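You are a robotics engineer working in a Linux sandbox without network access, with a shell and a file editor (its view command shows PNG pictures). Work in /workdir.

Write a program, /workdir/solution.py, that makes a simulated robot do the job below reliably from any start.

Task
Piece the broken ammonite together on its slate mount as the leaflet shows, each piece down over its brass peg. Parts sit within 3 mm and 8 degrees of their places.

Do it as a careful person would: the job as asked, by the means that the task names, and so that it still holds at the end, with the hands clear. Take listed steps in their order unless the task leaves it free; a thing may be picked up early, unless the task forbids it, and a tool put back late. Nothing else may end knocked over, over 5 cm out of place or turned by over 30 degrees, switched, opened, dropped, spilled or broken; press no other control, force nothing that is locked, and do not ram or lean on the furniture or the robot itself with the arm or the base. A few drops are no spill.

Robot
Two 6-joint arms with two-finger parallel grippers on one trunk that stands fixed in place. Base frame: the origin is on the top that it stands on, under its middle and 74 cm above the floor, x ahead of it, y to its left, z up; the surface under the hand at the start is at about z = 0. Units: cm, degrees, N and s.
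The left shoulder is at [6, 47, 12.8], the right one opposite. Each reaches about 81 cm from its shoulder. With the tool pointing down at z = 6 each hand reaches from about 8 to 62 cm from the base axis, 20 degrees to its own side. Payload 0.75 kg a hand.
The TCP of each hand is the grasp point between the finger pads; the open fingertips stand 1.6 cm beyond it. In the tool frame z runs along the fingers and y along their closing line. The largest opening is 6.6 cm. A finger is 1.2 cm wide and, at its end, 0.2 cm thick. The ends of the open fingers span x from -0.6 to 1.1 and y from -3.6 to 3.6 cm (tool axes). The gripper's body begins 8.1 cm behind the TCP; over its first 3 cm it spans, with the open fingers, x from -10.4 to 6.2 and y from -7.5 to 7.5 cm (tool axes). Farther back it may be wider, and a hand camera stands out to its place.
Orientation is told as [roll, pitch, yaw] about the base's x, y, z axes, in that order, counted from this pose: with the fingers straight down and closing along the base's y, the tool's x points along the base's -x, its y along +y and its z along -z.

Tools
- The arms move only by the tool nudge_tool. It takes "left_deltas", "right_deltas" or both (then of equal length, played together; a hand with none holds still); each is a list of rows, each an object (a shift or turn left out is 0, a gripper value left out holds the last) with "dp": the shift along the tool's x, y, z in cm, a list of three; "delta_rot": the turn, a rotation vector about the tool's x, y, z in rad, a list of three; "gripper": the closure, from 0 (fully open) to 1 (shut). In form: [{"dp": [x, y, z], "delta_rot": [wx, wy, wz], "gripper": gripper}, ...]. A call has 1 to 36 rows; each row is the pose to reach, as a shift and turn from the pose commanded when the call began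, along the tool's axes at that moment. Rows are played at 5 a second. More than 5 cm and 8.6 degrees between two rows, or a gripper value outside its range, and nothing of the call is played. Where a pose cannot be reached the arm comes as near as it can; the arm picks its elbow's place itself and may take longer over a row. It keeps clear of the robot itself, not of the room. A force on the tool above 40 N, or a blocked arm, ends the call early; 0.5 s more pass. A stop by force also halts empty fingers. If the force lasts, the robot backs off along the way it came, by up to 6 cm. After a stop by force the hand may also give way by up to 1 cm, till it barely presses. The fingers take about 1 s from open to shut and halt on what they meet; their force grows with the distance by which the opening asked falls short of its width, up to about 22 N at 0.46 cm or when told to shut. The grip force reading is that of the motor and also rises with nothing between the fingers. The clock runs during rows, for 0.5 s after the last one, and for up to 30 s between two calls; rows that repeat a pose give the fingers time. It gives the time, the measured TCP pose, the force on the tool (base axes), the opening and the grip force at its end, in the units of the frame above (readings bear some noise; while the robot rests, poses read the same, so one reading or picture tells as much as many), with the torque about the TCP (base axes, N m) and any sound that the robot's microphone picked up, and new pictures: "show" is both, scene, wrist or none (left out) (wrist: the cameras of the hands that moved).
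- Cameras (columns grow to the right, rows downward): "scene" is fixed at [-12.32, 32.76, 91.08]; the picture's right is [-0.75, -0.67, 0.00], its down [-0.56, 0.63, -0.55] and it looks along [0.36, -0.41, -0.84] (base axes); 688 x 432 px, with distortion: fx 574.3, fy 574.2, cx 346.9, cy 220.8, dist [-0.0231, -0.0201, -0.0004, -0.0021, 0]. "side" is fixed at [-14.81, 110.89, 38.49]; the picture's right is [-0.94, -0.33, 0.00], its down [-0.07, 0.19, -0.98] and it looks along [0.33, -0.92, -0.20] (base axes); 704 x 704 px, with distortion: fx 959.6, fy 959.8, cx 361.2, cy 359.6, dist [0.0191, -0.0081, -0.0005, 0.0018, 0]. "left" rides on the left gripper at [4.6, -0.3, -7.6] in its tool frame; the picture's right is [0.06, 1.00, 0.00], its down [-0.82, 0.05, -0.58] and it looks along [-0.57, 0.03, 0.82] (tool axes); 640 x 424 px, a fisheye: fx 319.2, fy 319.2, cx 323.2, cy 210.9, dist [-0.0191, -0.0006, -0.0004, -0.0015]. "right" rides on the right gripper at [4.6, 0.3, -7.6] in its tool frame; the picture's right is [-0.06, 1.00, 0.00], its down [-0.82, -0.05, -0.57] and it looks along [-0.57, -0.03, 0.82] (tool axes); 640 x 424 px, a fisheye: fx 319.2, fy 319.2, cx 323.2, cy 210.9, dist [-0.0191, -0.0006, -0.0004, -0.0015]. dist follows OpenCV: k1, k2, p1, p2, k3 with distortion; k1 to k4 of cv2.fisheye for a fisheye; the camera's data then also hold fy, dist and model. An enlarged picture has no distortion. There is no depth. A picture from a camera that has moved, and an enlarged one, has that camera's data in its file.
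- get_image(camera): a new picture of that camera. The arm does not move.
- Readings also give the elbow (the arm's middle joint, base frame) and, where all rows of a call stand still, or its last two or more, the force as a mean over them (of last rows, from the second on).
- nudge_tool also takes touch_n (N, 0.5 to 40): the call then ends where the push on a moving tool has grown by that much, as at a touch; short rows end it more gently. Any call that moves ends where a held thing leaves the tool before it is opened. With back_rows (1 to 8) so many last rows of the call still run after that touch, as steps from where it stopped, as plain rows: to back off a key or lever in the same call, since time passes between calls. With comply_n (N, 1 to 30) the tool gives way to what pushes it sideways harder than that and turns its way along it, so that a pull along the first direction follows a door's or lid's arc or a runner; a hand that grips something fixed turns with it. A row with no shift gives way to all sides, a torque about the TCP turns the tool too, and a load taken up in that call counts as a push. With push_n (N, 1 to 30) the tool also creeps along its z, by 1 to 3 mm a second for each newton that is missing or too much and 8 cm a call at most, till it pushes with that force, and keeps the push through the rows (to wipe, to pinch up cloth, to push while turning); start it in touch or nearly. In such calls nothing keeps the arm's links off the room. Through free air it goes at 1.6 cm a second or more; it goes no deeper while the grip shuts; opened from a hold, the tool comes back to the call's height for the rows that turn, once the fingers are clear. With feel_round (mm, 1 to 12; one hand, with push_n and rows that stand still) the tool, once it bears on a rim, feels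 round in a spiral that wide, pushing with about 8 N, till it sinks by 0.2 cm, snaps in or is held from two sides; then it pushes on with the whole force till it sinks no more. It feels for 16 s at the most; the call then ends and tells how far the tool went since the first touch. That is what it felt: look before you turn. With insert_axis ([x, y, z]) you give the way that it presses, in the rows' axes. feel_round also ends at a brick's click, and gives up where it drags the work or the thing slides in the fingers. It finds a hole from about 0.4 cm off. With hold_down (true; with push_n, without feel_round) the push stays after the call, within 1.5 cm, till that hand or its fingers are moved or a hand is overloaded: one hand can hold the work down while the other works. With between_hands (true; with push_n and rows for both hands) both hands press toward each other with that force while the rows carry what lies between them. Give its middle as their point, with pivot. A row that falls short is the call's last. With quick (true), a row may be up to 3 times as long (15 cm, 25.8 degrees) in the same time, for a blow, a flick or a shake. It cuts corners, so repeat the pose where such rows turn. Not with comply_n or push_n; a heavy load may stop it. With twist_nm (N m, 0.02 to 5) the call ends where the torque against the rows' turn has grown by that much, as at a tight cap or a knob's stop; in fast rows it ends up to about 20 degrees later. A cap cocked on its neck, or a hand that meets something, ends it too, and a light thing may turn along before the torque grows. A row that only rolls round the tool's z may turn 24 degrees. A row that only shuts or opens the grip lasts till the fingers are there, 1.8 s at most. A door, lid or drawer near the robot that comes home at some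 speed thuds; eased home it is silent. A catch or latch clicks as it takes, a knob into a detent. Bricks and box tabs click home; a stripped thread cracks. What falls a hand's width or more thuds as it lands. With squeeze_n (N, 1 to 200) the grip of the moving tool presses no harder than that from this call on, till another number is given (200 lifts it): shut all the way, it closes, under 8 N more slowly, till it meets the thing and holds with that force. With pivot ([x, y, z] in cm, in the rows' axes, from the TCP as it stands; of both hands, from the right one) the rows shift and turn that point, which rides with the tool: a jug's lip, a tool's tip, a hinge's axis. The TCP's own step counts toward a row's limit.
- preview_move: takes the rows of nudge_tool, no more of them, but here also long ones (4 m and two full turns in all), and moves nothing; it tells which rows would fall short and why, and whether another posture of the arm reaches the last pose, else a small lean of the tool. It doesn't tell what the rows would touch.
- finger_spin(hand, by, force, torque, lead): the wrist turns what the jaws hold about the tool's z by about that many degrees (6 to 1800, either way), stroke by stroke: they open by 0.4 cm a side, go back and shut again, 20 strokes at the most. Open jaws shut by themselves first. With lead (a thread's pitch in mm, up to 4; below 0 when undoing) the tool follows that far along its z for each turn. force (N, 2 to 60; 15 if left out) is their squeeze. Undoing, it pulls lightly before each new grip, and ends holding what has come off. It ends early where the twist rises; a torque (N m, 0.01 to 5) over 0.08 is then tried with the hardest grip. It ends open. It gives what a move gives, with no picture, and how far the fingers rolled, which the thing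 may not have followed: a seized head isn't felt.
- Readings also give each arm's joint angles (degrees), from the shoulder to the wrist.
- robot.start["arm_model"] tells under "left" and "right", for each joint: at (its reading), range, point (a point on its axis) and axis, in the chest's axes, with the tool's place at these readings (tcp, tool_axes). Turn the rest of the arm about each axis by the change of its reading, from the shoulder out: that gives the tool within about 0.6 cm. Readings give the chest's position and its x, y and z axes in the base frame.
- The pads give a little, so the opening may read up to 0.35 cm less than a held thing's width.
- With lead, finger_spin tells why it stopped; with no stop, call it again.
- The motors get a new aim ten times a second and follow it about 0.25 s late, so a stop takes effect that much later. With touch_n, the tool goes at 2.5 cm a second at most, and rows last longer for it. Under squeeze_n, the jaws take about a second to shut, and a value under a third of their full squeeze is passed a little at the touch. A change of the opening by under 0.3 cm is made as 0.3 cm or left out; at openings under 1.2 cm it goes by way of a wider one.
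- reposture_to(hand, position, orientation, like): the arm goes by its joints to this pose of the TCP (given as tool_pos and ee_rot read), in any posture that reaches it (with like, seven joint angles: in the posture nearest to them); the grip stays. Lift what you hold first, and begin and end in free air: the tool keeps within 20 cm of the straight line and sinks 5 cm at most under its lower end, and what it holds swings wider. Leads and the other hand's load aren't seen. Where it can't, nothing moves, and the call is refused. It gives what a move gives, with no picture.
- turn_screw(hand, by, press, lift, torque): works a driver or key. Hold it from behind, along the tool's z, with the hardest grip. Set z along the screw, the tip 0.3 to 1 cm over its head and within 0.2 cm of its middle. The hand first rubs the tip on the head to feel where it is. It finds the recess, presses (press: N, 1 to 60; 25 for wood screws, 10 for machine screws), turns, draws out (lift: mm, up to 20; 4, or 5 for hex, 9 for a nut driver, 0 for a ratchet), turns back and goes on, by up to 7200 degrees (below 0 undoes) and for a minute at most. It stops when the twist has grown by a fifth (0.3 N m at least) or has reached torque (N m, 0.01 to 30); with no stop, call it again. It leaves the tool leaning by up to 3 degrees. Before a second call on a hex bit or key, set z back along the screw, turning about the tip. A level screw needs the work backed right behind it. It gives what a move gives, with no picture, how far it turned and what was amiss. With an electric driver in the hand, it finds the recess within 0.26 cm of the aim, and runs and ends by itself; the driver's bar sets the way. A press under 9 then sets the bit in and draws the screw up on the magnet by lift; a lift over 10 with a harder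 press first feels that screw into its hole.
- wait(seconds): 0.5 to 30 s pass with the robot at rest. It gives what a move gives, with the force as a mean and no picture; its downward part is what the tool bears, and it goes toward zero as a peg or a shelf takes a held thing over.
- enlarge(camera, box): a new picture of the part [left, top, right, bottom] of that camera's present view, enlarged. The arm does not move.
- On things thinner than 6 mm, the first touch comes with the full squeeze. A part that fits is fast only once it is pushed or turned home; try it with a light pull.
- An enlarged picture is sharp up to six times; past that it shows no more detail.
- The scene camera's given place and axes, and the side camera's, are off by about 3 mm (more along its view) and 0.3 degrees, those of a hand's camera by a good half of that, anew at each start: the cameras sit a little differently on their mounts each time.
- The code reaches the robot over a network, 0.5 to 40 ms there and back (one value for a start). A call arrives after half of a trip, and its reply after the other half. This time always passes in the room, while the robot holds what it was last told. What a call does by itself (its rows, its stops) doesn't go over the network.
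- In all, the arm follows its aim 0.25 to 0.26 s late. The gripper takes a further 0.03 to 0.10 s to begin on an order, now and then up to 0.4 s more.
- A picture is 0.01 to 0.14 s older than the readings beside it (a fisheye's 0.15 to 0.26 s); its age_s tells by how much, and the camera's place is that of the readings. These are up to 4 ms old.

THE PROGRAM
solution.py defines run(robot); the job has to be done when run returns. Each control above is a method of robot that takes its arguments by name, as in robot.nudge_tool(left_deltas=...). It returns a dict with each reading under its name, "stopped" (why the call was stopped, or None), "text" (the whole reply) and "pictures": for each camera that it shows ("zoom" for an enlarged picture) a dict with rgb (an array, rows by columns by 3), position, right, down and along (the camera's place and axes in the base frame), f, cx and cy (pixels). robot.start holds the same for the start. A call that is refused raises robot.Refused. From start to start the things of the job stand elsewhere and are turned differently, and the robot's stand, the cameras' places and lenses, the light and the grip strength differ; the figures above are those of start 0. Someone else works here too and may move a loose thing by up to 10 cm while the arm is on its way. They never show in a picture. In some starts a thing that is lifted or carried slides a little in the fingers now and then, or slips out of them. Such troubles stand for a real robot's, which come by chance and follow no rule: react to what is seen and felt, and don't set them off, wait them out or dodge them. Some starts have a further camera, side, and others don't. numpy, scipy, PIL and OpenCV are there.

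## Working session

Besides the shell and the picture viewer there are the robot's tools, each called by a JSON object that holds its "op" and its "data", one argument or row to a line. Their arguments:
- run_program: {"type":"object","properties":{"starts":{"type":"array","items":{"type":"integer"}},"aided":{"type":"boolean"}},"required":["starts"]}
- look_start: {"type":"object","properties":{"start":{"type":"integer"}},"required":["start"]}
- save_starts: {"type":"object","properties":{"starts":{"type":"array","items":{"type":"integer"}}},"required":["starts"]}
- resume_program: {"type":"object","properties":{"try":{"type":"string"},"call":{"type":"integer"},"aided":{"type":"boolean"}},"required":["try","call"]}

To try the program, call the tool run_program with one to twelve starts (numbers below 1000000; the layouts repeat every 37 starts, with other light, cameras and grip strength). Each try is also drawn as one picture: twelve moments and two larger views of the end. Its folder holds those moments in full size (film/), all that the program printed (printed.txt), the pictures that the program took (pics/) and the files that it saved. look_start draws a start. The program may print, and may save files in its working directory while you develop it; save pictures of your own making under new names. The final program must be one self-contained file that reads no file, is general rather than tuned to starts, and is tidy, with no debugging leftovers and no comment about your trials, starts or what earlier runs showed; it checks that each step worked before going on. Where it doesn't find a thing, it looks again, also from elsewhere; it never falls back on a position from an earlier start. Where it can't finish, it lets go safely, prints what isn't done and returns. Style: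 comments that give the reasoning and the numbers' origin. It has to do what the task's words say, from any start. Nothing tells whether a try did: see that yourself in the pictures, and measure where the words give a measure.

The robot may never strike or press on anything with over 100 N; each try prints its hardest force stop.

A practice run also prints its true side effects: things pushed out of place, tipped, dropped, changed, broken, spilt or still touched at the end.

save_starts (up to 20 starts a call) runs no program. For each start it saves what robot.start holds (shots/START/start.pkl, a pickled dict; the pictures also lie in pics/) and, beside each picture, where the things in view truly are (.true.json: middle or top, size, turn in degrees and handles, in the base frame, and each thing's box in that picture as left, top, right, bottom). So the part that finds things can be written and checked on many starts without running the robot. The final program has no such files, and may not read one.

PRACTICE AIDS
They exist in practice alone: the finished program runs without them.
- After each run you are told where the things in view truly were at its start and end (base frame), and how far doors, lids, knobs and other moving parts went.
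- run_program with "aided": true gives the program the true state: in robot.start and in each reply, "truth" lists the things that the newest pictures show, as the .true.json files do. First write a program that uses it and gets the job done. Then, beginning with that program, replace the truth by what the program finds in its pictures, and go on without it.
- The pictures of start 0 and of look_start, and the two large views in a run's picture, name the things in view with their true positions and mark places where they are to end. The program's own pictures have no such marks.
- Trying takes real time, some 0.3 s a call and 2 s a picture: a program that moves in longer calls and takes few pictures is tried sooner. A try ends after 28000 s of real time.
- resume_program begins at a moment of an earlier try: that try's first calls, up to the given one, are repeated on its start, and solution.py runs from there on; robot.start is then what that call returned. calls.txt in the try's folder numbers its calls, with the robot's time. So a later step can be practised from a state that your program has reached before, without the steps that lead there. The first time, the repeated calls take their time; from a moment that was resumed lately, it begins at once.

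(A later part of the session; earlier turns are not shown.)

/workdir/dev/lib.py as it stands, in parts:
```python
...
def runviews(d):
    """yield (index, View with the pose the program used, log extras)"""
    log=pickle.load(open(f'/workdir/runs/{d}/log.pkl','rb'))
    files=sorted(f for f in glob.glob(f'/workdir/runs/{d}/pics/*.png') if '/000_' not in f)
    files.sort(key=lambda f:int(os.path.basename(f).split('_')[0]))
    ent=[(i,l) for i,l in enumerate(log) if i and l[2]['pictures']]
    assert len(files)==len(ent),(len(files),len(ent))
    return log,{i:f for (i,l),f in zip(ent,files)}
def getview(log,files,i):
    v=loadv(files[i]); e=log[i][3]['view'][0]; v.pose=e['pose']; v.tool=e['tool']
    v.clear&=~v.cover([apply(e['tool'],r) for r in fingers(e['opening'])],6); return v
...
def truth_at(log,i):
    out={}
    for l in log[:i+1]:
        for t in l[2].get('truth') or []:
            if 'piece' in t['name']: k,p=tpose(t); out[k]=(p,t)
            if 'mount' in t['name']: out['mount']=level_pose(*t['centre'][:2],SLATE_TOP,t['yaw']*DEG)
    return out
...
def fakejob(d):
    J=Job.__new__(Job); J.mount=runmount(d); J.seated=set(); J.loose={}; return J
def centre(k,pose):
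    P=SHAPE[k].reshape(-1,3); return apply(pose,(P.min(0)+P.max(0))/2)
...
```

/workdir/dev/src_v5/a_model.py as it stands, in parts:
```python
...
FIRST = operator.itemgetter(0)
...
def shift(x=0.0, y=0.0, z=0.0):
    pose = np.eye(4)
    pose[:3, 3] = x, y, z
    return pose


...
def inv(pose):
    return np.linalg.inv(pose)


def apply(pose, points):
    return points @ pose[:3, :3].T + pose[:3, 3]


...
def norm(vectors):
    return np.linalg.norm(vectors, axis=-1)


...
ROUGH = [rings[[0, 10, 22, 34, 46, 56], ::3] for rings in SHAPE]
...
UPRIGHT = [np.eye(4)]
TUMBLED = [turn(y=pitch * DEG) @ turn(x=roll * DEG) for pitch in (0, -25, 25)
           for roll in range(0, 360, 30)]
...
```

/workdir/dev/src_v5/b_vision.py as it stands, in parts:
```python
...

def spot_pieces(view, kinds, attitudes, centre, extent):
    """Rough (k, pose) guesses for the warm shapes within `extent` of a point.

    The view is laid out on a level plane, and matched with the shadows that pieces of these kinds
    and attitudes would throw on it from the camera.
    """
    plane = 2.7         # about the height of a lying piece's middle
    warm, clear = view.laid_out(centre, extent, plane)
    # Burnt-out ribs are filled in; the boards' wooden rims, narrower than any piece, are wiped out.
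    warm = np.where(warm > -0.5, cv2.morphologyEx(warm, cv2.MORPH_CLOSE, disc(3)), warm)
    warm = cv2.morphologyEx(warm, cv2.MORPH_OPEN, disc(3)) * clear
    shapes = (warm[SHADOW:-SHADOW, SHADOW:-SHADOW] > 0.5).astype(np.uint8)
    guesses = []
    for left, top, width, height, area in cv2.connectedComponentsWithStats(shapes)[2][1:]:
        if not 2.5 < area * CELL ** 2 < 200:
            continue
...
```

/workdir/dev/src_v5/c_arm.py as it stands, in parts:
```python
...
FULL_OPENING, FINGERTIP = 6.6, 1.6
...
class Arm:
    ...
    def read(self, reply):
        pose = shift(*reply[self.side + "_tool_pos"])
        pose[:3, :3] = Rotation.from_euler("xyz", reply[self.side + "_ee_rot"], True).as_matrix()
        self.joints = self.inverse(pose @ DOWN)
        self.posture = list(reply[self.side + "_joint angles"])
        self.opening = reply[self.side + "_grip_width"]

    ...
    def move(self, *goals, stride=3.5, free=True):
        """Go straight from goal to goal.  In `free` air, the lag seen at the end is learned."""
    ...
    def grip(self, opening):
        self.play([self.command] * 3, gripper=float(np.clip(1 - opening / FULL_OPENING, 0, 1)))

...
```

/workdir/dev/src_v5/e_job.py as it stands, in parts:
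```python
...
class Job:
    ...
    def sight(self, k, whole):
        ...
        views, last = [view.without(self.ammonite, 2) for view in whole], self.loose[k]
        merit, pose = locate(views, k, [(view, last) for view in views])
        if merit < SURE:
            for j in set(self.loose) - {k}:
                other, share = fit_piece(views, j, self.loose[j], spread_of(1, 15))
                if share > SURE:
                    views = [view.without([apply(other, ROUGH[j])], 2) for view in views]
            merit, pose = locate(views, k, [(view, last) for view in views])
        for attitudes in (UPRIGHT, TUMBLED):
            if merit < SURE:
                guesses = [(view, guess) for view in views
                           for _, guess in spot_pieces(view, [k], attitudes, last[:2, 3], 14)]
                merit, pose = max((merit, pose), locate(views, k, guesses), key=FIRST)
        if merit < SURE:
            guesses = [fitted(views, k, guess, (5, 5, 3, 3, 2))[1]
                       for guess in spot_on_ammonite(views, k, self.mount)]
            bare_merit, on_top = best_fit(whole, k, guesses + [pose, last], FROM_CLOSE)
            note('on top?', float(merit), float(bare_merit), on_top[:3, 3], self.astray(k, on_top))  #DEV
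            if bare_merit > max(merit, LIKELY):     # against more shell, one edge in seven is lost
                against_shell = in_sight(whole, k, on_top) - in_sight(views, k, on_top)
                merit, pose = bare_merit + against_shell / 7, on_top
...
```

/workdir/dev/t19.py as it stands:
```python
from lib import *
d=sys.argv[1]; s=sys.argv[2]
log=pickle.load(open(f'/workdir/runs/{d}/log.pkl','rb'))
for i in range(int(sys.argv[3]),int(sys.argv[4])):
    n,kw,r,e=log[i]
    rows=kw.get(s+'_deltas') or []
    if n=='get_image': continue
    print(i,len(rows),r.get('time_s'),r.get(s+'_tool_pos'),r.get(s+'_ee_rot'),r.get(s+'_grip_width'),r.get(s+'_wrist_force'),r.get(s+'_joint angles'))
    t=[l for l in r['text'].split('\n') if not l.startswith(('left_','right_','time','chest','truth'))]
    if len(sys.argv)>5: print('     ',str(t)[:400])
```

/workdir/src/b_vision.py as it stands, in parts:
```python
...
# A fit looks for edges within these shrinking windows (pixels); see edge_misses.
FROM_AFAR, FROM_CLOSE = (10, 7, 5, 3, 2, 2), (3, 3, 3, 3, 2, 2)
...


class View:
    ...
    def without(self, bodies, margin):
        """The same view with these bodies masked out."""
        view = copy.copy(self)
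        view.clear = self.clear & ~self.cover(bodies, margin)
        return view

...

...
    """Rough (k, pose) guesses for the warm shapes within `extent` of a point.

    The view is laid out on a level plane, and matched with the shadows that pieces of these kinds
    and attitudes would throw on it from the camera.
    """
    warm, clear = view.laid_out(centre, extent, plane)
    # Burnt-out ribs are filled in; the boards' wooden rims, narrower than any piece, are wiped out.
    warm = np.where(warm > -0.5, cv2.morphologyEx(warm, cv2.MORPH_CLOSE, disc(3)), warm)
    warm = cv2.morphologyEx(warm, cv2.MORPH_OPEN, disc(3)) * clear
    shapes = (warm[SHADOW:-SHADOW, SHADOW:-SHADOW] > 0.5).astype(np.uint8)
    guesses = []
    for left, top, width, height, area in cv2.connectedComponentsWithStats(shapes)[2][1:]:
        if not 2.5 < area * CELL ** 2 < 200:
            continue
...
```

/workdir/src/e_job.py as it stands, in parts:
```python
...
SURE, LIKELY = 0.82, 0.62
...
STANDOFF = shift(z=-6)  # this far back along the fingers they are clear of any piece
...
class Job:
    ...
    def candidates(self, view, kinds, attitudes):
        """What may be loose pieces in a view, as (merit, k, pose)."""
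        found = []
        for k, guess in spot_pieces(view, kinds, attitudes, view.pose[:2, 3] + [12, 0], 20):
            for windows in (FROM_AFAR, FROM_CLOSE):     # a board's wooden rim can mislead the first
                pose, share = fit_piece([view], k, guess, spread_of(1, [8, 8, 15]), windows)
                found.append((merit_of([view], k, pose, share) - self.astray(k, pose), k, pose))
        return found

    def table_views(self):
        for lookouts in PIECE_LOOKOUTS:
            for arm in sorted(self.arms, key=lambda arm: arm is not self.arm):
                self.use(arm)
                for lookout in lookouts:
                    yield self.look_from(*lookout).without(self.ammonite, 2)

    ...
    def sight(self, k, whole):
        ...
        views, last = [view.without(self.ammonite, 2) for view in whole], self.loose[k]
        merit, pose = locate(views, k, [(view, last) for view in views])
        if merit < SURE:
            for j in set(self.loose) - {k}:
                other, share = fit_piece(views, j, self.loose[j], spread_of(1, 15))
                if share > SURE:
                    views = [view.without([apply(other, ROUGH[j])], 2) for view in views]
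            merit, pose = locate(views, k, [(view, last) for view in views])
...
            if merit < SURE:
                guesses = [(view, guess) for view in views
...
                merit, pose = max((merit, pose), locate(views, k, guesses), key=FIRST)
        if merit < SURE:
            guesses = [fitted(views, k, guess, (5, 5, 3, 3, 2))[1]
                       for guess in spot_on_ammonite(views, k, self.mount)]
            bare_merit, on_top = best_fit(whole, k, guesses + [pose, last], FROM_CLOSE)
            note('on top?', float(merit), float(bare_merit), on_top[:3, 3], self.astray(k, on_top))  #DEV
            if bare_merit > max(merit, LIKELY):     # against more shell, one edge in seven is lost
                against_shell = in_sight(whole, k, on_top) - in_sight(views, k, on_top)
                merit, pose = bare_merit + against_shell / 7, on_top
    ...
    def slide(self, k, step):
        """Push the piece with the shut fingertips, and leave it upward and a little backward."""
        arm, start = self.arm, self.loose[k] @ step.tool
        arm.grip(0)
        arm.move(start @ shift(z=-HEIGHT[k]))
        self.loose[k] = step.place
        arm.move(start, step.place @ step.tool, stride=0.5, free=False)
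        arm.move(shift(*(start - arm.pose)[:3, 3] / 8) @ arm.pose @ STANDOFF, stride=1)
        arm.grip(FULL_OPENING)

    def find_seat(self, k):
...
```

```bash
cd /workdir && python - <<'E'
import re
p='src/b_vision.py'; s=open(p).read()
s=s.replace('''def spot_pieces(view, kinds, attitudes, centre, extent):
    """Rough (k, pose) guesses for the warm shapes within `extent` of a point.

    The view is laid out on a level plane, and matched with the shadows that pieces of these kinds
    and attitudes would throw on it from the camera.
    """
    plane = 2.7         # about the height of a lying piece's middle
''','''def spot_pieces(view, kinds, attitudes, centre, extent, plane=ON_BOARD):
    """Rough (k, pose) guesses for the warm shapes within `extent` of a point.

    The view is laid out on a level plane, and matched with the shadows that pieces of these kinds
    and attitudes would throw on it from the camera.
    """
''')
s=s.replace('''FROM_AFAR, FROM_CLOSE = (10, 7, 5, 3, 2, 2), (3, 3, 3, 3, 2, 2)
''','''FROM_AFAR, FROM_CLOSE = (10, 7, 5, 3, 2, 2), (3, 3, 3, 3, 2, 2)
# About how high a piece's middle is when it lies on a board or the slate, and on the bare table.
ON_BOARD, ON_TABLE = 2.7, 1.3
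''')
open(p,'w').write(s)
p='src/e_job.py'; s=open(p).read()
s=s.replace('''        for attitudes in (UPRIGHT, TUMBLED):
            if merit < SURE:
                guesses = [(view, guess) for view in views
                           for _, guess in spot_pieces(view, [k], attitudes, last[:2, 3], 14)]
''','''        for plane, attitudes in itertools.product((ON_BOARD, ON_TABLE), (UPRIGHT, TUMBLED)):
            if merit < SURE:
                guesses = [(view, guess) for view in views
                           for _, guess in spot_pieces(view, [k], attitudes, last[:2, 3], 14, plane)]
''')
s=s.replace('''        arm.move(shift(*(start - arm.pose)[:3, 3] / 8) @ arm.pose @ STANDOFF, stride=1)
''','''        arm.move(shift(*(start - arm.pose)[:3, 3] / 8) @ arm.pose @ STANDOFF, stride=1)
        arm.grip(FULL_OPENING)
''')
open(p,'w').write(s)
E
cat src/a_model.py; cd dev;  time python t27.py 0.82 023_start165 016_start159 2>&1 | cut -c1-100 | sort
```

```text
"""Piece the broken ammonite together on its slate mount, smallest piece first (as the leaflet says).

A socket finds its peg only from about 2 mm off, while the arms' readings are wrong by millimetres
and degrees.  So the white outlines on the mount serve as a calibration target for both arms, and
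each piece is steered by the hand's camera, which sees the held piece and the outlines at once.

Units are cm and radians.  Poses are 4 x 4 matrices, in the base frame unless named otherwise.
"""
import collections
import copy
import itertools
import math
import operator
from functools import partial

import cv2
import numpy as np
from scipy.ndimage import gaussian_filter1d
from scipy.optimize import least_squares
from scipy.spatial import cKDTree
from scipy.spatial.transform import Rotation

DEG = math.pi / 180
FIRST = operator.itemgetter(0)


# --------------------------------------------------------------------------------------- poses

def shift(x=0.0, y=0.0, z=0.0):
    pose = np.eye(4)
    pose[:3, 3] = x, y, z
    return pose


def turn(x=0.0, y=0.0, z=0.0):
    """The pose of a rotation vector."""
    pose = np.eye(4)
    pose[:3, :3] = cv2.Rodrigues(np.array([x, y, z], float))[0]
    return pose


def from_twist(twist):
    return shift(*twist[:3]) @ turn(*twist[3:6])


def to_twist(pose):
    return np.r_[pose[:3, 3], Rotation.from_matrix(pose[:3, :3]).as_rotvec()]


def inv(pose):
    return np.linalg.inv(pose)


def apply(pose, points):
    return points @ pose[:3, :3].T + pose[:3, 3]


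def level_pose(x, y, z, yaw):
    return shift(x, y, z) @ turn(z=yaw)


def yaw_of(pose):
    return math.atan2(pose[1, 0], pose[0, 0])


def tilt_of(pose):
    return math.acos(np.clip(pose[2, 2], -1, 1))


def angle_between(one, other):
    return math.acos(np.clip((np.sum(one[:3, :3] * other[:3, :3]) - 1) / 2, -1, 1))


def norm(vectors):
    return np.linalg.norm(vectors, axis=-1)


def perpendicular(vectors):
    return np.c_[-vectors[:, 1], vectors[:, 0]] / (norm(vectors)[:, None] + 1e-12)


# ------------------------------------------------------------------------- shapes of the things
# All figures were measured in enlarged pictures.  The mount's frame lies in the middle of the
# slate's top, x along its long side, with the brass label at -x, -y.  The shell is a logarithmic
# spiral; its angle is counted from the break at the fixed core, and a break comes every 52 degrees.

SLATE_HALF, SLATE_TOP, BOARD_TOP = np.array([13.5, 12.0]), 1.6, 0.8
LABEL_CORNER = np.array([-7.1, -9.8])     # the one toward the slate's middle
PEG_HEIGHT = 0.75
PIECES, SECTOR, CORE_START = 9, 52 * DEG, -490 * DEG
POLE = level_pose(-1.54, 1.47, 0, -134 * DEG)
BREAK_GAP = 0.55 * DEG  # each broken face stands back this far from the break's middle


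def whorl(angle):
    """Radius of the shell's centre line (it grows 2.1 times a turn) and half the shell's width."""
    radius = 4.0 * 2.1 ** (angle / (2 * math.pi))
    return radius, 0.18 * radius + 0.3


def polar(angle, radius, z=0.0):
    """Points in the mount's frame from the spiral's coordinates."""
    x, y, z = np.broadcast_arrays(radius * np.cos(angle), radius * np.sin(angle), z)
    return apply(POLE, np.stack([x, y, z], -1))


def shell(start, end, count):
    """Rings of surface points: a ribbed superellipse, cut flat where it rests on the slate."""
    power, middle = 3.2, 0.85
    angle = np.linspace(start + BREAK_GAP, end - BREAK_GAP, count)[:, None]
    radius, half = whorl(angle)
    phase = 2 * math.pi * angle / SECTOR    # a piece has seven ribs and swells toward its middle
    rib = 0.997 + 0.044 * np.cos(7 * phase) - 0.02 * np.cos(phase + 0.33)
    sunk = middle / rib
    below = np.arctan2(sunk, (1 - sunk ** power) ** (1 / power))
    around = -below + (math.pi + 2 * below) * np.linspace(0, 1, 31)
    reach = rib * (abs(np.cos(around)) ** power + abs(np.sin(around)) ** power) ** (-1 / power)
    return polar(angle, radius + half * reach * np.cos(around),
                 half * (middle + reach * np.sin(around)))


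def seat_pose(k):
    """A piece's own frame on the mount: at its socket's mouth, x to its thick end, y inward."""
    angle = (k + 0.5) * SECTOR
    return POLE @ turn(z=angle) @ shift(whorl(angle)[0]) @ turn(z=90 * DEG)


def outline_samples():
    """Points on the white outlines, with the lines' directions and widths (breaks are double)."""
    points, ahead, widths = [], [], []
    for k in range(PIECES):
        angle = (k + np.linspace(0.1, 0.9, 10 + k)) * SECTOR
        for side in (-1, 1):
            for store, at in ((points, angle), (ahead, angle + 1e-3)):
                radius, half = whorl(at)
                store.append(polar(at, radius + side * half))
            widths += [0.08] * len(angle)
    for k in range(PIECES + 1):
        radius, half = whorl(k * SECTOR)
        single = (k == 0) - (k == PIECES)
        angle = k * SECTOR + single * BREAK_GAP
        radii = radius + half * np.linspace(-0.75, 0.75, 7 + k)
        points.append(polar(angle, radii))
        ahead.append(polar(angle, radii + 0.01))
        widths += [0.08 if single else 0.08 + 2 * BREAK_GAP * radius] * len(radii)
    along = np.vstack(ahead) - np.vstack(points)
    return np.vstack(points), along / norm(along)[:, None], np.array(widths)


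def box(low, high):
    """A box as two rings of corners."""
    return np.array(list(itertools.product(*zip(low, high))), float).reshape(2, 4, 3)


SEAT = [seat_pose(k) for k in range(PIECES)]
SHAPE = [apply(inv(SEAT[k]), shell(k * SECTOR, (k + 1) * SECTOR, 57)) for k in range(PIECES)]
ROUGH = [rings[[0, 10, 22, 34, 46, 56], ::3] for rings in SHAPE]
HALF_WIDTH = [whorl((k + 0.5) * SECTOR)[1] for k in range(PIECES)]
MIDDLE = [shift(z=0.85 * half) for half in HALF_WIDTH]
HEIGHT = [rings[..., 2].max() for rings in SHAPE]
CORE = shell(CORE_START, 0, 60)[:, ::3]
PEGS = [apply(seat, box([-0.62, -0.22, 0], [0.62, 0.22, PEG_HEIGHT])) for seat in SEAT]
LINE_POINTS, LINE_ALONG, LINE_WIDTH = outline_samples()
# The ways a piece may lie: as it should or, after a fall, rolled over, propped up or on an end.
UPRIGHT = [np.eye(4)]
TUMBLED = [turn(y=pitch * DEG) @ turn(x=roll * DEG) for pitch in (0, -25, 25)
           for roll in range(0, 360, 30)]
TUMBLED += [turn(y=end * 90 * DEG) @ turn(z=-end * SECTOR / 2) for end in (-1, 1)]

# A finger as rings in the tool frame, its pad in the plane y = 0 (traced in the hand's pictures).
FINGER = np.array([[[x0, 0, z], [x1, 0, z], [x1, thick, z], [x0, thick, z]] for z, x0, x1, thick in
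                   [(1.65, -0.2, 0.8, 0.2), (-2.9, -1.0, 1.6, 2.1), (-4.2, -1.0, 2.4, 3.5),
                    (-8.0, -0.3, 1.0, 3.7)]])


def fingers(opening):
    return [(FINGER + [0, opening / 2, 0]) * [1, side, 1] for side in (1, -1)]


016_start159 133 0 3 old 0.77 new 0.78 err 0.12 tilt 0 7 z 1.0 t 17 on top? 0.66 0.78 [37.08 13.67  
016_start159 339 2 2 old 0.81 new 0.81 err 0.42 tilt 58 55 z 1.7 t 18 on top? 0.81 0.80 [ 36.98 -15.
023_start165 101 0 2 old 0.72 new 0.66 err 0.67 tilt 89 51 z 1.2 t 18 on top? 0.72 0.70 [ 32.26 -16.
023_start165 108 0 3 old 0.56 new 0.79 err 0.19 tilt 89 90 z 1.2 t 20 on top? 0.79 0.79 [30.12  8.53
023_start165 114 0 3 old 0.65 new 0.54 err 0.65 tilt 89 163 z 1.2 t 17 on top? 0.65 0.63 [29.93  9.5
023_start165 136 0 2 old 0.16 new 0.08 err 3.11 tilt 89 0 z 1.2 t 2 on top? 0.00 0.00 [28.58  4.83  
023_start165 142 0 3 old 0.56 new 0.70 err 0.28 tilt 89 93 z 1.2 t 23 on top? 0.67 0.70 [30.15  8.74
023_start165 148 0 3 old 0.00 new 0.55 err 0.65 tilt 89 161 z 1.2 t 17 on top? 0.67 0.63 [29.87  9.5
023_start165 174 0 3 old 0.64 new 0.59 err 0.38 tilt 89 21 z 1.2 t 19 on top? 0.63 0.61 [30.53  9.61
023_start165 180 0 3 old 0.67 new 0.53 err 0.64 tilt 89 161 z 1.2 t 17 on top? 0.67 0.65 [29.94  9.5
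023_start165 200 0 2 old 0.31 new 0.08 err 3.11 tilt 89 0 z 1.2 t 2 on top? 0.00 0.00 [29.82  7.81  
023_start165 206 0 3 old 0.14 new 0.70 err 0.40 tilt 89 94 z 1.2 t 18 on top? 0.70 0.70 [30.15  8.84
023_start165 212 0 3 old 0.00 new 0.56 err 0.65 tilt 89 161 z 1.2 t 17 on top? 0.69 0.68 [29.92  9.5
023_start165 264 0 2 old 0.67 new 0.88 err 0.22 tilt 97 99 z 1.2 t 7 
023_start165 270 0 3 old 0.81 new 0.52 err 0.66 tilt 97 91 z 1.2 t 25 on top? 0.60 0.62 [22.97 10.11
023_start165 276 0 3 old 0.65 new 0.01 err 2.27 tilt 97 67 z 1.2 t 16 on top? 0.68 0.67 [22.24  9.13
023_start165 303 0 3 old 0.26 new 0.08 err 3.10 tilt 97 0 z 1.2 t 4 on top? 0.00 0.00 [ 34.12 -13.29
023_start165 309 0 3 old 0.30 new 0.14 err 5.09 tilt 97 106 z 1.2 t 13 on top? 0.49 0.60 [24.98  5.6
023_start165 315 0 3 old 0.00 new 0.31 err 1.52 tilt 97 57 z 1.2 t 19 on top? 0.58 0.59 [22.82  9.25
023_start165 342 0 3 old 0.44 new 0.71 err 12.59 tilt 97 176 z 1.2 t 20 on top? 0.62 0.66 [30.62  0.
023_start165 348 0 3 old 0.20 new 0.08 err 3.10 tilt 97 0 z 1.2 t 6 on top? 0.00 0.59 [ 30.08 -14.04
023_start165 354 0 3 old 0.63 new -0.15 err 4.38 tilt 97 105 z 1.2 t 15 on top? 0.64 0.64 [19.95  6.
023_start165 75 0 3 old 0.61 new 0.90 err 0.17 tilt 89 88 z 1.2 t 13 
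023_start165 81 0 3 old 0.58 new 0.58 err 0.61 tilt 89 159 z 1.2 t 25 on top? 0.68 0.69 [29.94  9.5 
real	3m13.504s
user	6m14.721s
sys	0m0.304s
```

```bash
cd /workdir && python - <<'E'
p='src/e_job.py'; s=open(p).read()
s=s.replace('''        found = []
        for view in self.table_views():
            found += self.candidates(view, self.unseated, UPRIGHT)
            found += self.candidates(view, fallen, TUMBLED) if fallen else []
''','''        # The end of a big piece can pass for a small one that has fallen over, so these are masked.
        found, others = [], [apply(self.loose[j], ROUGH[j]) for j in self.loose if j not in fallen]
        for view in self.table_views():
            found += self.candidates(view, self.unseated, UPRIGHT)
            found += self.candidates(view.without(others, 2), fallen, TUMBLED) if fallen else []
''')
open(p,'w').write(s)
E
cd dev; cat > t29.py <<'E'
from lib import *
from multiprocessing import Pool
cv2.setNumThreads(1)
d='023_start165'
def one(i):
    log,files=runviews(d); J=fakejob(d); T=truth_at(log,i); W=J.mount@inv(T.pop('mount'))
    J.loose={j:W@p for j,(p,_) in T.items()}; k=0
    v=getview(log,files,i).without(J.ammonite,2); others=[apply(J.loose[j],ROUGH[j]) for j in J.loose if j!=k]
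    out=[]
    for w in (v,v.without(others,2)):
        c=sorted(J.candidates(w,[k],TUMBLED),key=FIRST)[-1:]
        out+=['%.2f err %.1f'%(m,norm(centre(k,p)-apply(W,np.array(T[k][1]['centre'])))) for m,_,p in c]
    print(i,out,flush=True)
with Pool(2) as P: P.map(one,[83,85,87,89,91,116,118,120,122,124,150,152,154,156,158],1)
E
time python t29.py | sort -n; grep -n -B6 -A4 -i "force" ../runs/023_start167/notes.txt | cut -c1-170
```

```text
83 ['0.83 err 18.2', '0.63 err 10.1']
85 ['0.86 err 18.2', '0.77 err 0.7']
87 ['0.75 err 1.7', '0.75 err 1.7']
89 ['0.75 err 20.5']
91 ['0.87 err 18.8']
116 ['0.75 err 18.1', '0.67 err 9.8']
118 ['0.78 err 18.0', '0.75 err 9.9']
120 ['0.88 err 1.4', '0.88 err 1.4']
122 ['0.77 err 15.3']
124 ['0.90 err 26.8']
150 ['0.79 err 18.2']
152 ['0.86 err 18.2', '0.73 err 9.9']
154 ['0.76 err 1.3', '0.76 err 1.3']
156 ['0.83 err 20.5']
158 ['0.83 err 26.8']
118-[336] in hand 2.45 [ 0.    0.   -0.01 -0.1   0.02 -0.04] 0.94 0.94
119-[339] in hand 2.45 [-0.   -0.02  0.02 -0.19 -0.32  0.09] 0.98 0.98
120-[339] mount 112 115 [ 0.02 -0.02 -0.    0.12  0.    0.09]
121-[341] in hand 2.45 [ 0.    0.    0.   -0.11 -0.02 -0.05] 0.92 0.92
122-[342] over [ 0.   -0.09  1.06 -0.1   0.25  0.44]
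123-[343] over [-0.05 -0.05  1.   -0.1   0.35  0.44]
124:[344] STOPPED stopped in row 7 (right hand): the force on the tool passed its limit at 40 N (the readings are from after the stop); the commanded pose is now the meas
125:[344] SETBACK piece 3 the right arm stopped: stopped in row 7 (right hand): the force on the tool passed its limit at 40 N (the readings are from after the stop); the
126-[349] laid [-0.02  0.08  0.14  0.29  0.5  -0.19] 0.15
127-[362] inspect 0 0 998
128-[362] inspect 1 0 1627
129-[368] sight 2 0.89 [ 36.52 -15.51   1.54] tilt 0.03 roll -0.01 moved 2.84
real	0m37.591s
user	1m11.684s
sys	0m0.193s
```

```bash
cd /workdir && sed -n 108,150p runs/023_start167/notes.txt | cut -c1-150; cd dev; python t19.py 023_start167 right 339 347; cat ../src/c_arm.py
```

```text
[305] at grasp [-0.03 -0.16 -0.77] 3.16 short 0.21
[308] in hand 2.33 [-0.03 -0.14 -0.03 -4.95  2.55 -0.33] 0.56 0.82
[312] in hand 2.33 [-0.01 -0.01 -0.01 -0.05  0.07 -0.21] 0.97 0.97
[314] laid [-0.07 -0.08 -0.12  0.01 -0.09  0.02] -0.15
[320] PLAN 2 right lean 0.00 opening 4.48 seat
[325] sight 2 0.94 [ 36.37 -14.78   2.13] tilt 38.53 roll 38.39 moved 1.87
[325] PLAN 2 right lean 38.53 opening 3.28 seat
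[329] sight 2 0.98 [ 36.43 -14.7    2.12] tilt 39.48 roll 39.36 moved 0.15
[332] at grasp [0.11 0.06 0.01] 3.25 short -0.10
[334] in hand 2.45 [ 0.02 -0.08 -0.05 -0.29  0.08  1.86] 0.83 0.91
[336] in hand 2.45 [ 0.    0.   -0.01 -0.1   0.02 -0.04] 0.94 0.94
[339] in hand 2.45 [-0.   -0.02  0.02 -0.19 -0.32  0.09] 0.98 0.98
[339] mount 112 115 [ 0.02 -0.02 -0.    0.12  0.    0.09]
[341] in hand 2.45 [ 0.    0.    0.   -0.11 -0.02 -0.05] 0.92 0.92
[342] over [ 0.   -0.09  1.06 -0.1   0.25  0.44]
[343] over [-0.05 -0.05  1.   -0.1   0.35  0.44]
[344] STOPPED stopped in row 7 (right hand): the force on the tool passed its limit at 40 N (the readings are from after the stop); the commanded pose
[344] SETBACK piece 3 the right arm stopped: stopped in row 7 (right hand): the force on the tool passed its limit at 40 N (the readings are from afte
[349] laid [-0.02  0.08  0.14  0.29  0.5  -0.19] 0.15
[362] inspect 0 0 998
[362] inspect 1 0 1627
[368] sight 2 0.89 [ 36.52 -15.51   1.54] tilt 0.03 roll -0.01 moved 2.84
[368] PLAN 2 right lean 0.03 opening 4.48 seat
[373] sight 2 0.98 [ 36.55 -15.5    1.67] tilt 0.06 roll 0.03 moved 0.14
[376] at grasp [0.04 0.07 0.03] 4.50 short -0.58
[378] in hand 2.42 [-0.05 -0.09 -0.06  0.13  0.51  0.29] 0.74 0.96
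[380] in hand 2.42 [-0.01  0.    0.    0.05  0.17  0.01] 0.97 0.97
[383] in hand 2.42 [ 0.   -0.01  0.02 -0.05 -0.3  -0.02] 0.97 0.97
[383] mount 104 105 [-0.01 -0.02  0.01  0.11  0.03  0.16]
[385] in hand 2.42 [ 0.    0.    0.    0.02  0.1  -0.03] 0.98 0.98
[386] over [-0.19 -0.14  1.02 -0.38  0.08  0.07]
[387] over [ 0.03  0.2   1.08  0.12 -0.25  0.38]
[388] over [ 0.07  0.09  1.06 -0.29 -0.43  0.38]
[389] over [ 0.06  0.08  1.04 -0.29 -0.43  0.38]
[390] down [-0.07 -0.01  0.06 -0.4  -0.25  0.4 ]
[391] in hand 2.42 [-0.01  0.   -0.    0.04  0.01 -0.11] 0.95 0.95
[397] sits 2 [-0.12  0.    0.17  0.61  0.67  2.24] 0.99
[397] PLAN 3 left lean 7.30 opening 4.70 [25.79  3.61  1.6 ] tilt 0.00
[402] sight 3 0.99 [43.5  12.12  0.98] tilt 0.04 roll -0.01 moved 0.13
[405] at grasp [-0.06 -0.05 -0.17] 4.71 short -0.47
[407] in hand 2.64 [-0.02 -0.08 -0.04  0.15 -0.06 -0.75] 0.89 0.89
[413] INJECTED DROP 3 [34.65 10.17  2.1 ]
[413] SETBACK piece 4 injected drop
340 9 967.8 [33.81, -10.24, 5.6] [-1.1, -1.4, -6.4] 2.45 [-0.1, 0.9, 2.3] [53.7, 26.0, 0.0, 86.7, -1.9, 67.6, 60.7]
342 7 969.8 [33.9, -9.75, 5.22] [-1.2, -1.0, -5.7] 2.45 [-2.7, -3.7, 0.9] [53.8, 27.2, 0.0, 85.5, -1.5, 67.9, 60.0]
343 6 971.5 [33.86, -9.7, 5.16] [-1.2, -0.9, -5.7] 2.45 [-4.8, -6.0, -0.4] [53.8, 27.4, 0.0, 85.4, -1.5, 67.9, 60.0]
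344 10 973.5 [33.89, -9.63, 4.26] [-0.8, -1.1, -6.1] 2.39 [2.5, 1.1, 3.0] [53.8, 27.9, 0.0, 86.3, -1.5, 65.9, 60.5]
345 9 975.9 [34.01, -9.57, 10.57] [0.2, -1.8, -6.5] 2.39 [-0.5, 0.8, -3.9] [53.8, 23.3, 0.0, 81.2, -1.5, 74.5, 60.7]
346 36 983.6 [36.96, -13.54, 10.51] [26.7, 2.7, 170.6] 2.26 [7.6, 9.3, -0.2] [53.4, 38.3, 0.0, 60.0, -14.6, 104.3, -117.4]

# ---------------------------------------------------------------------------------------- arms

DOWN = np.diag([-1.0, 1.0, -1.0, 1.0])      # the tool's axes when its orientation reads zero
FULL_OPENING, FINGERTIP = 6.6, 1.6
JOINT_STOPS = np.array([172, 79, 163, 172, 123, 172]) * DEG     # their ranges, less 3 degrees
# A joint comes to rest short of its command: by the first row when its angle falls, by the second
# when it rises (measured with slow ramps; the shoulder's share is for a reach of 50 cm).
JOINT_LAG = np.array([[-0.17, -2.7, -0.75, -0.15, -0.25, -0.25],
                      [0.17, -0.3, -0.1, 0.15, 0.25, 0.25]]) * DEG
# Likely size of an arm's unknowns: six joint zeros, the sag of three joints, the place of the arm
# (it also takes up the other arm's error in heading) and the place of the camera on the hand.
UNKNOWNS = np.r_[spread_of(1.5 * DEG, 4), np.full(3, 0.5 * DEG), spread_of([1.5, 1.5, 0.1], 0.1),
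                 spread_of(0.17, 0.2)]


class Setback(Exception):
    """One step went wrong; the piece is to be tried afresh."""


def line(start, end, stride, angle=8.4 * DEG, swing=0.0):
    """Poses along a straight line.  They turn about the vertical, so that a held piece stays
    level; of the ways round, they take the one that comes nearest to `swing`."""
    for _ in range(3):
        swing += to_twist(end @ inv(turn(z=swing) @ start))[5]
    lean = to_twist(inv(turn(z=swing) @ start) @ end)[3:]
    way = end[:3, 3] - start[:3, 3]
    count = math.ceil(max(norm(way) / stride, (abs(swing) + norm(lean)) / angle, 1))
    poses = []
    for part in np.arange(1, count + 1) / count:
        poses.append(turn(z=part * swing) @ start @ turn(*part * lean))
        poses[-1][:3, 3] = start[:3, 3] + part * way
    return poses


class Arm:
    """One arm, moved in true poses: it allows for its calibrated errors and for joint friction."""

    def __init__(self, robot, side):
        self.robot, self.side = robot, side
        model = robot.start["arm_model"][side]
        corners = np.array([model["point"][i] for i in (1, 3, 5)] + [model["tcp"]])
        self.shoulder = corners[0] + robot.start["chest position"]
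        self.links = norm(np.diff(corners, axis=0))
        self.errors = np.zeros(len(UNKNOWNS))
        self.lag, self.extra_lag, self.rising = JOINT_LAG.copy(), np.zeros(6), np.ones(6, int)
        self.read(robot.start)
        self.command = self.forward(self.joints)
        self.interrupted = False    # if so, the command is known only roughly
        self.camera_mount = inv(self.command) @ View(robot.start["pictures"][side]).pose

    def forward(self, joints):
        """The tool's pose; all angles are zero when the arm points straight up."""
        heading, shoulder, elbow, twist, bend, roll = joints
        return (shift(*self.shoulder) @ turn(z=heading) @ turn(y=shoulder) @ shift(z=self.links[0])
                @ turn(y=elbow) @ shift(z=self.links[1]) @ turn(z=twist) @ turn(y=bend)
                @ turn(z=roll) @ shift(z=self.links[2]))

    def inverse(self, pose):
        """Joint angles with the elbow up.  Out of reach, the elbow's angle is zero."""
        upper, fore, hand = self.links
        x, y, z = pose[:3, 3] - hand * pose[:3, 2] - self.shoulder
        cosine = (x * x + y * y + z * z - upper ** 2 - fore ** 2) / (2 * upper * fore)
        heading, elbow = math.atan2(y, x), math.acos(max(-1, min(1, cosine)))
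        shoulder = (math.atan2(math.hypot(x, y), z)
                    - math.atan2(fore * math.sin(elbow), upper + fore * math.cos(elbow)))
        wrist = turn(y=-shoulder - elbow) @ turn(z=-heading) @ pose
        return np.array([heading, shoulder, elbow, math.atan2(wrist[1, 2], wrist[0, 2]),
                         tilt_of(wrist), math.atan2(wrist[2, 1], -wrist[2, 0])])

    @staticmethod
    def bias(joints, errors):
        """True minus read angles: wrong zeros, and a sag that grows with each joint's lever."""
        upper, fore, hand = np.sin(np.cumsum(joints[[1, 2, 4]]))
        return errors[:6] + [0, errors[6] * (upper + fore) / 2, errors[7] * fore, 0,
                             errors[8] * hand, 0]

    def true_pose(self, joints, errors):
        return from_twist(errors[9:15]) @ self.forward(joints + self.bias(joints, errors))

    def camera_pose(self, joints, errors):
        return self.true_pose(joints, errors) @ self.camera_mount @ from_twist(errors[15:])

    def joints_for(self, pose):
        """The readings at which the tool truly has this pose."""
        true = self.inverse(inv(from_twist(self.errors[9:15])) @ pose)
        return true - self.bias(true - self.errors[:6], self.errors)

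    @property
    def pose(self):
        return self.true_pose(self.joints, self.errors)

    def reaches(self, *poses):
        """Whether the poses lie within the joints' ranges by a safe margin, with the elbow still
        well bent, and the last joint gets from one to the next without going the long way round."""
        rolls = []
        for pose in poses:
            _, shoulder, elbow, twist, bend, roll = self.joints_for(pose) / DEG
            if not (shoulder < 76 and 24 < elbow < 155 and abs(twist) < 80 and 20 < bend < 120
                    and abs(roll) < 165):
                return False
            rolls.append(roll)
        return max(rolls) - min(rolls) < 180

    def read(self, reply):
        pose = shift(*reply[self.side + "_tool_pos"])
        pose[:3, :3] = Rotation.from_euler("xyz", reply[self.side + "_ee_rot"], True).as_matrix()
        self.joints = self.inverse(pose @ DOWN)
        self.posture = list(reply[self.side + "_joint angles"])
        self.opening = reply[self.side + "_grip_width"]

    def reposture(self, pose):
        """Go to a pose by the robot's own planning.  Afterwards the command is known exactly."""
        command = self.forward(self.joints_for(pose))
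        angles = Rotation.from_matrix((command @ DOWN)[:3, :3]).as_euler("xyz", True)
        self.read(self.robot.reposture_to(hand=self.side, position=command[:3, 3].tolist(),
                                          orientation=angles.tolist(), like=self.posture))
        self.command, self.interrupted = command, False

    def play(self, commands, **row_options):
        """Send commanded poses as rows, 36 to a call."""
        for first in range(0, len(commands), 36):
            batch = commands[first:first + 36]
            twists = [to_twist(inv(self.command) @ pose) for pose in batch]
            rows = [dict(dp=t[:3].tolist(), delta_rot=t[3:].tolist(), **row_options) for t in twists]
            reply = self.robot.nudge_tool(**{self.side + "_deltas": rows})
            self.read(reply)
            self.command = batch[-1]
            if reply["stopped"] or "out of reach" in reply["text"]:
                self.command, self.interrupted = self.aim(self.joints), True
                raise Setback(f"the {self.side} arm stopped: {reply['stopped'] or 'out of reach'}")

    def joints_toward(self, pose, before):
        """The joints for a pose on the way.  The tool stays as much nearer to the shoulder as keeps
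        the elbow bent by 20 degrees, and turns only as far as keeps the wrist off its stops."""
        pose = pose.copy()
        shoulder = apply(from_twist(self.errors[9:15]), self.shoulder)
        longest = self.links[:2].sum() * math.cos((20 * DEG + self.errors[2] + self.errors[7]) / 2)
        for _ in range(4):
            wrist = pose[:3, 3] - self.links[2] * pose[:3, 2] - shoulder
            excess = max(0.0, norm(wrist[:2]) - math.sqrt(longest ** 2 - wrist[2] ** 2))
            joints = self.joints_for(shift(*-excess * wrist[:2] / norm(wrist[:2])) @ pose)
            joints[5] = before[5] + math.remainder(joints[5] - before[5], 2 * math.pi)
            if (abs(joints) <= JOINT_STOPS).all():
                break
            joints = np.clip(joints, -JOINT_STOPS, JOINT_STOPS)
            pose[:3, :3] = self.true_pose(joints, self.errors)[:3, :3]
        return joints

    def lag_scale(self, joints):
        return np.array([1, norm((self.forward(joints)[:3, 3] - self.shoulder)[:2]) / 50, 1, 1, 1, 1])

    def aim(self, joints):
        """The command that brings the joints to these angles, going their present ways."""
        lag = self.lag[self.rising, range(6)] + self.extra_lag
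        return self.forward(joints + lag * self.lag_scale(joints))

    def move(self, *goals, stride=3.5, free=True):
        """Go straight from goal to goal.  In `free` air, the lag seen at the end is learned."""
        commands, joints = [self.command], self.joints
        run_up = np.zeros(6)
        for start, end in zip((self.pose,) + goals, goals):
            for pose in line(start, end, stride, 8 * DEG):
                step = self.joints_toward(pose, joints) - joints
                reversing = (abs(step) > 0.03 * DEG) & ((step > 0) != self.rising)
                if reversing.any():     # take up their friction first, so that all start together
                    self.rising = self.rising ^ reversing
                    commands += line(commands[-1], self.aim(joints), 4.5)
                parts = math.ceil(abs(step).max() / (10 * DEG) + 1e-9)  # a stretched elbow whips
                for _ in range(parts):
                    joints = joints + step / parts
                    commands += line(commands[-1], self.aim(joints), 4.8)
                run_up = run_up * ~reversing + abs(step)
        # The soft arm swings on after a sudden stop, so the last step is eased out.
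        last = to_twist(inv(commands[-2]) @ commands.pop())
        self.play(commands[1:] + [commands[-1] @ from_twist(part * last)
                                  for part in (0.55, 0.85, 1, 1, 1)])
        if free:
            miss = norm((self.forward(self.joints) - self.forward(joints))[:3, 3])
            if miss > 1.2: note('ARRIVAL', miss)  #DEV
            if miss > 3:    # friction accounts for half of that at the most
                self.interrupted = True
                raise Setback(f"the {self.side} arm is held up by something")
            way = self.rising, range(6)
            seen = (self.inverse(self.command) - self.joints) / self.lag_scale(joints)
            seen = np.clip(seen, JOINT_LAG[way] - 2 * DEG, JOINT_LAG[way] + 2 * DEG)
            self.lag[way] += 0.3 * (seen - self.lag[way]) * (run_up > DEG)
            self.extra_lag = seen - self.lag[way]

    def trim(self, point, error):
        """Shift a point near the tool sideways by a small error.  The wrist alone does it: with
        its short lever it sticks and slips in steps a third as long as the arm's."""
        local = apply(inv(self.pose), point)
        nudges = 1e-4 * np.eye(6)[3:5]
        slopes = [apply(self.true_pose(self.joints + nudge, self.errors), local) - point
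                  for nudge in nudges]
        amounts = np.linalg.solve(np.array(slopes)[:, :2].T, error[:2])
        self.move(self.true_pose(self.joints + amounts @ nudges, self.errors))

    def grip(self, opening):
        self.play([self.command] * 3, gripper=float(np.clip(1 - opening / FULL_OPENING, 0, 1)))

    def look(self):
        """A view from the hand's camera, with the fingers masked out."""
        view = View(self.robot.get_image(camera=self.side)["pictures"][self.side])
        view.pose = self.camera_pose(self.joints, self.errors)
        return view.without([apply(self.pose, rings) for rings in fingers(self.opening)], 6)

    def calibrate(self, sightings, mount, mount_spread):
        """Fit the arm's errors and the mount's place to sightings (joints, camera pose, MountFit).

        Gives the mount's pose and the worst sighting's misfit in standard deviations.
        """
        floor = np.diag(spread_of(0.03, 0.08) ** 2)     # what this model of the arm leaves over
        weights = [inv(np.linalg.cholesky(inv(fit.information + np.eye(6)) + floor))
                   for _, _, fit in sightings]

        def misfits(values):
            placed = mount @ level_pose(values[0], values[1], 0, values[2])
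            parts = [values / np.r_[mount_spread, mount_spread, mount_spread / 20, UNKNOWNS]]
            for weight, (joints, camera, fit) in zip(weights, sightings):
                change = camera @ inv(self.camera_pose(joints, values[3:])) @ placed @ inv(fit.pose)
                parts.append(weight @ to_twist(inv(fit.anchor) @ change @ fit.anchor))
            return np.concatenate(parts)

        result = least_squares(misfits, np.r_[0, 0, 0, self.errors], method="lm", ftol=1e-4)
        self.errors = result.x[3:]
        worst = norm(result.fun[len(result.x):].reshape(-1, 6)).max()
        return mount @ level_pose(result.x[0], result.x[1], 0, result.x[2]), worst
```

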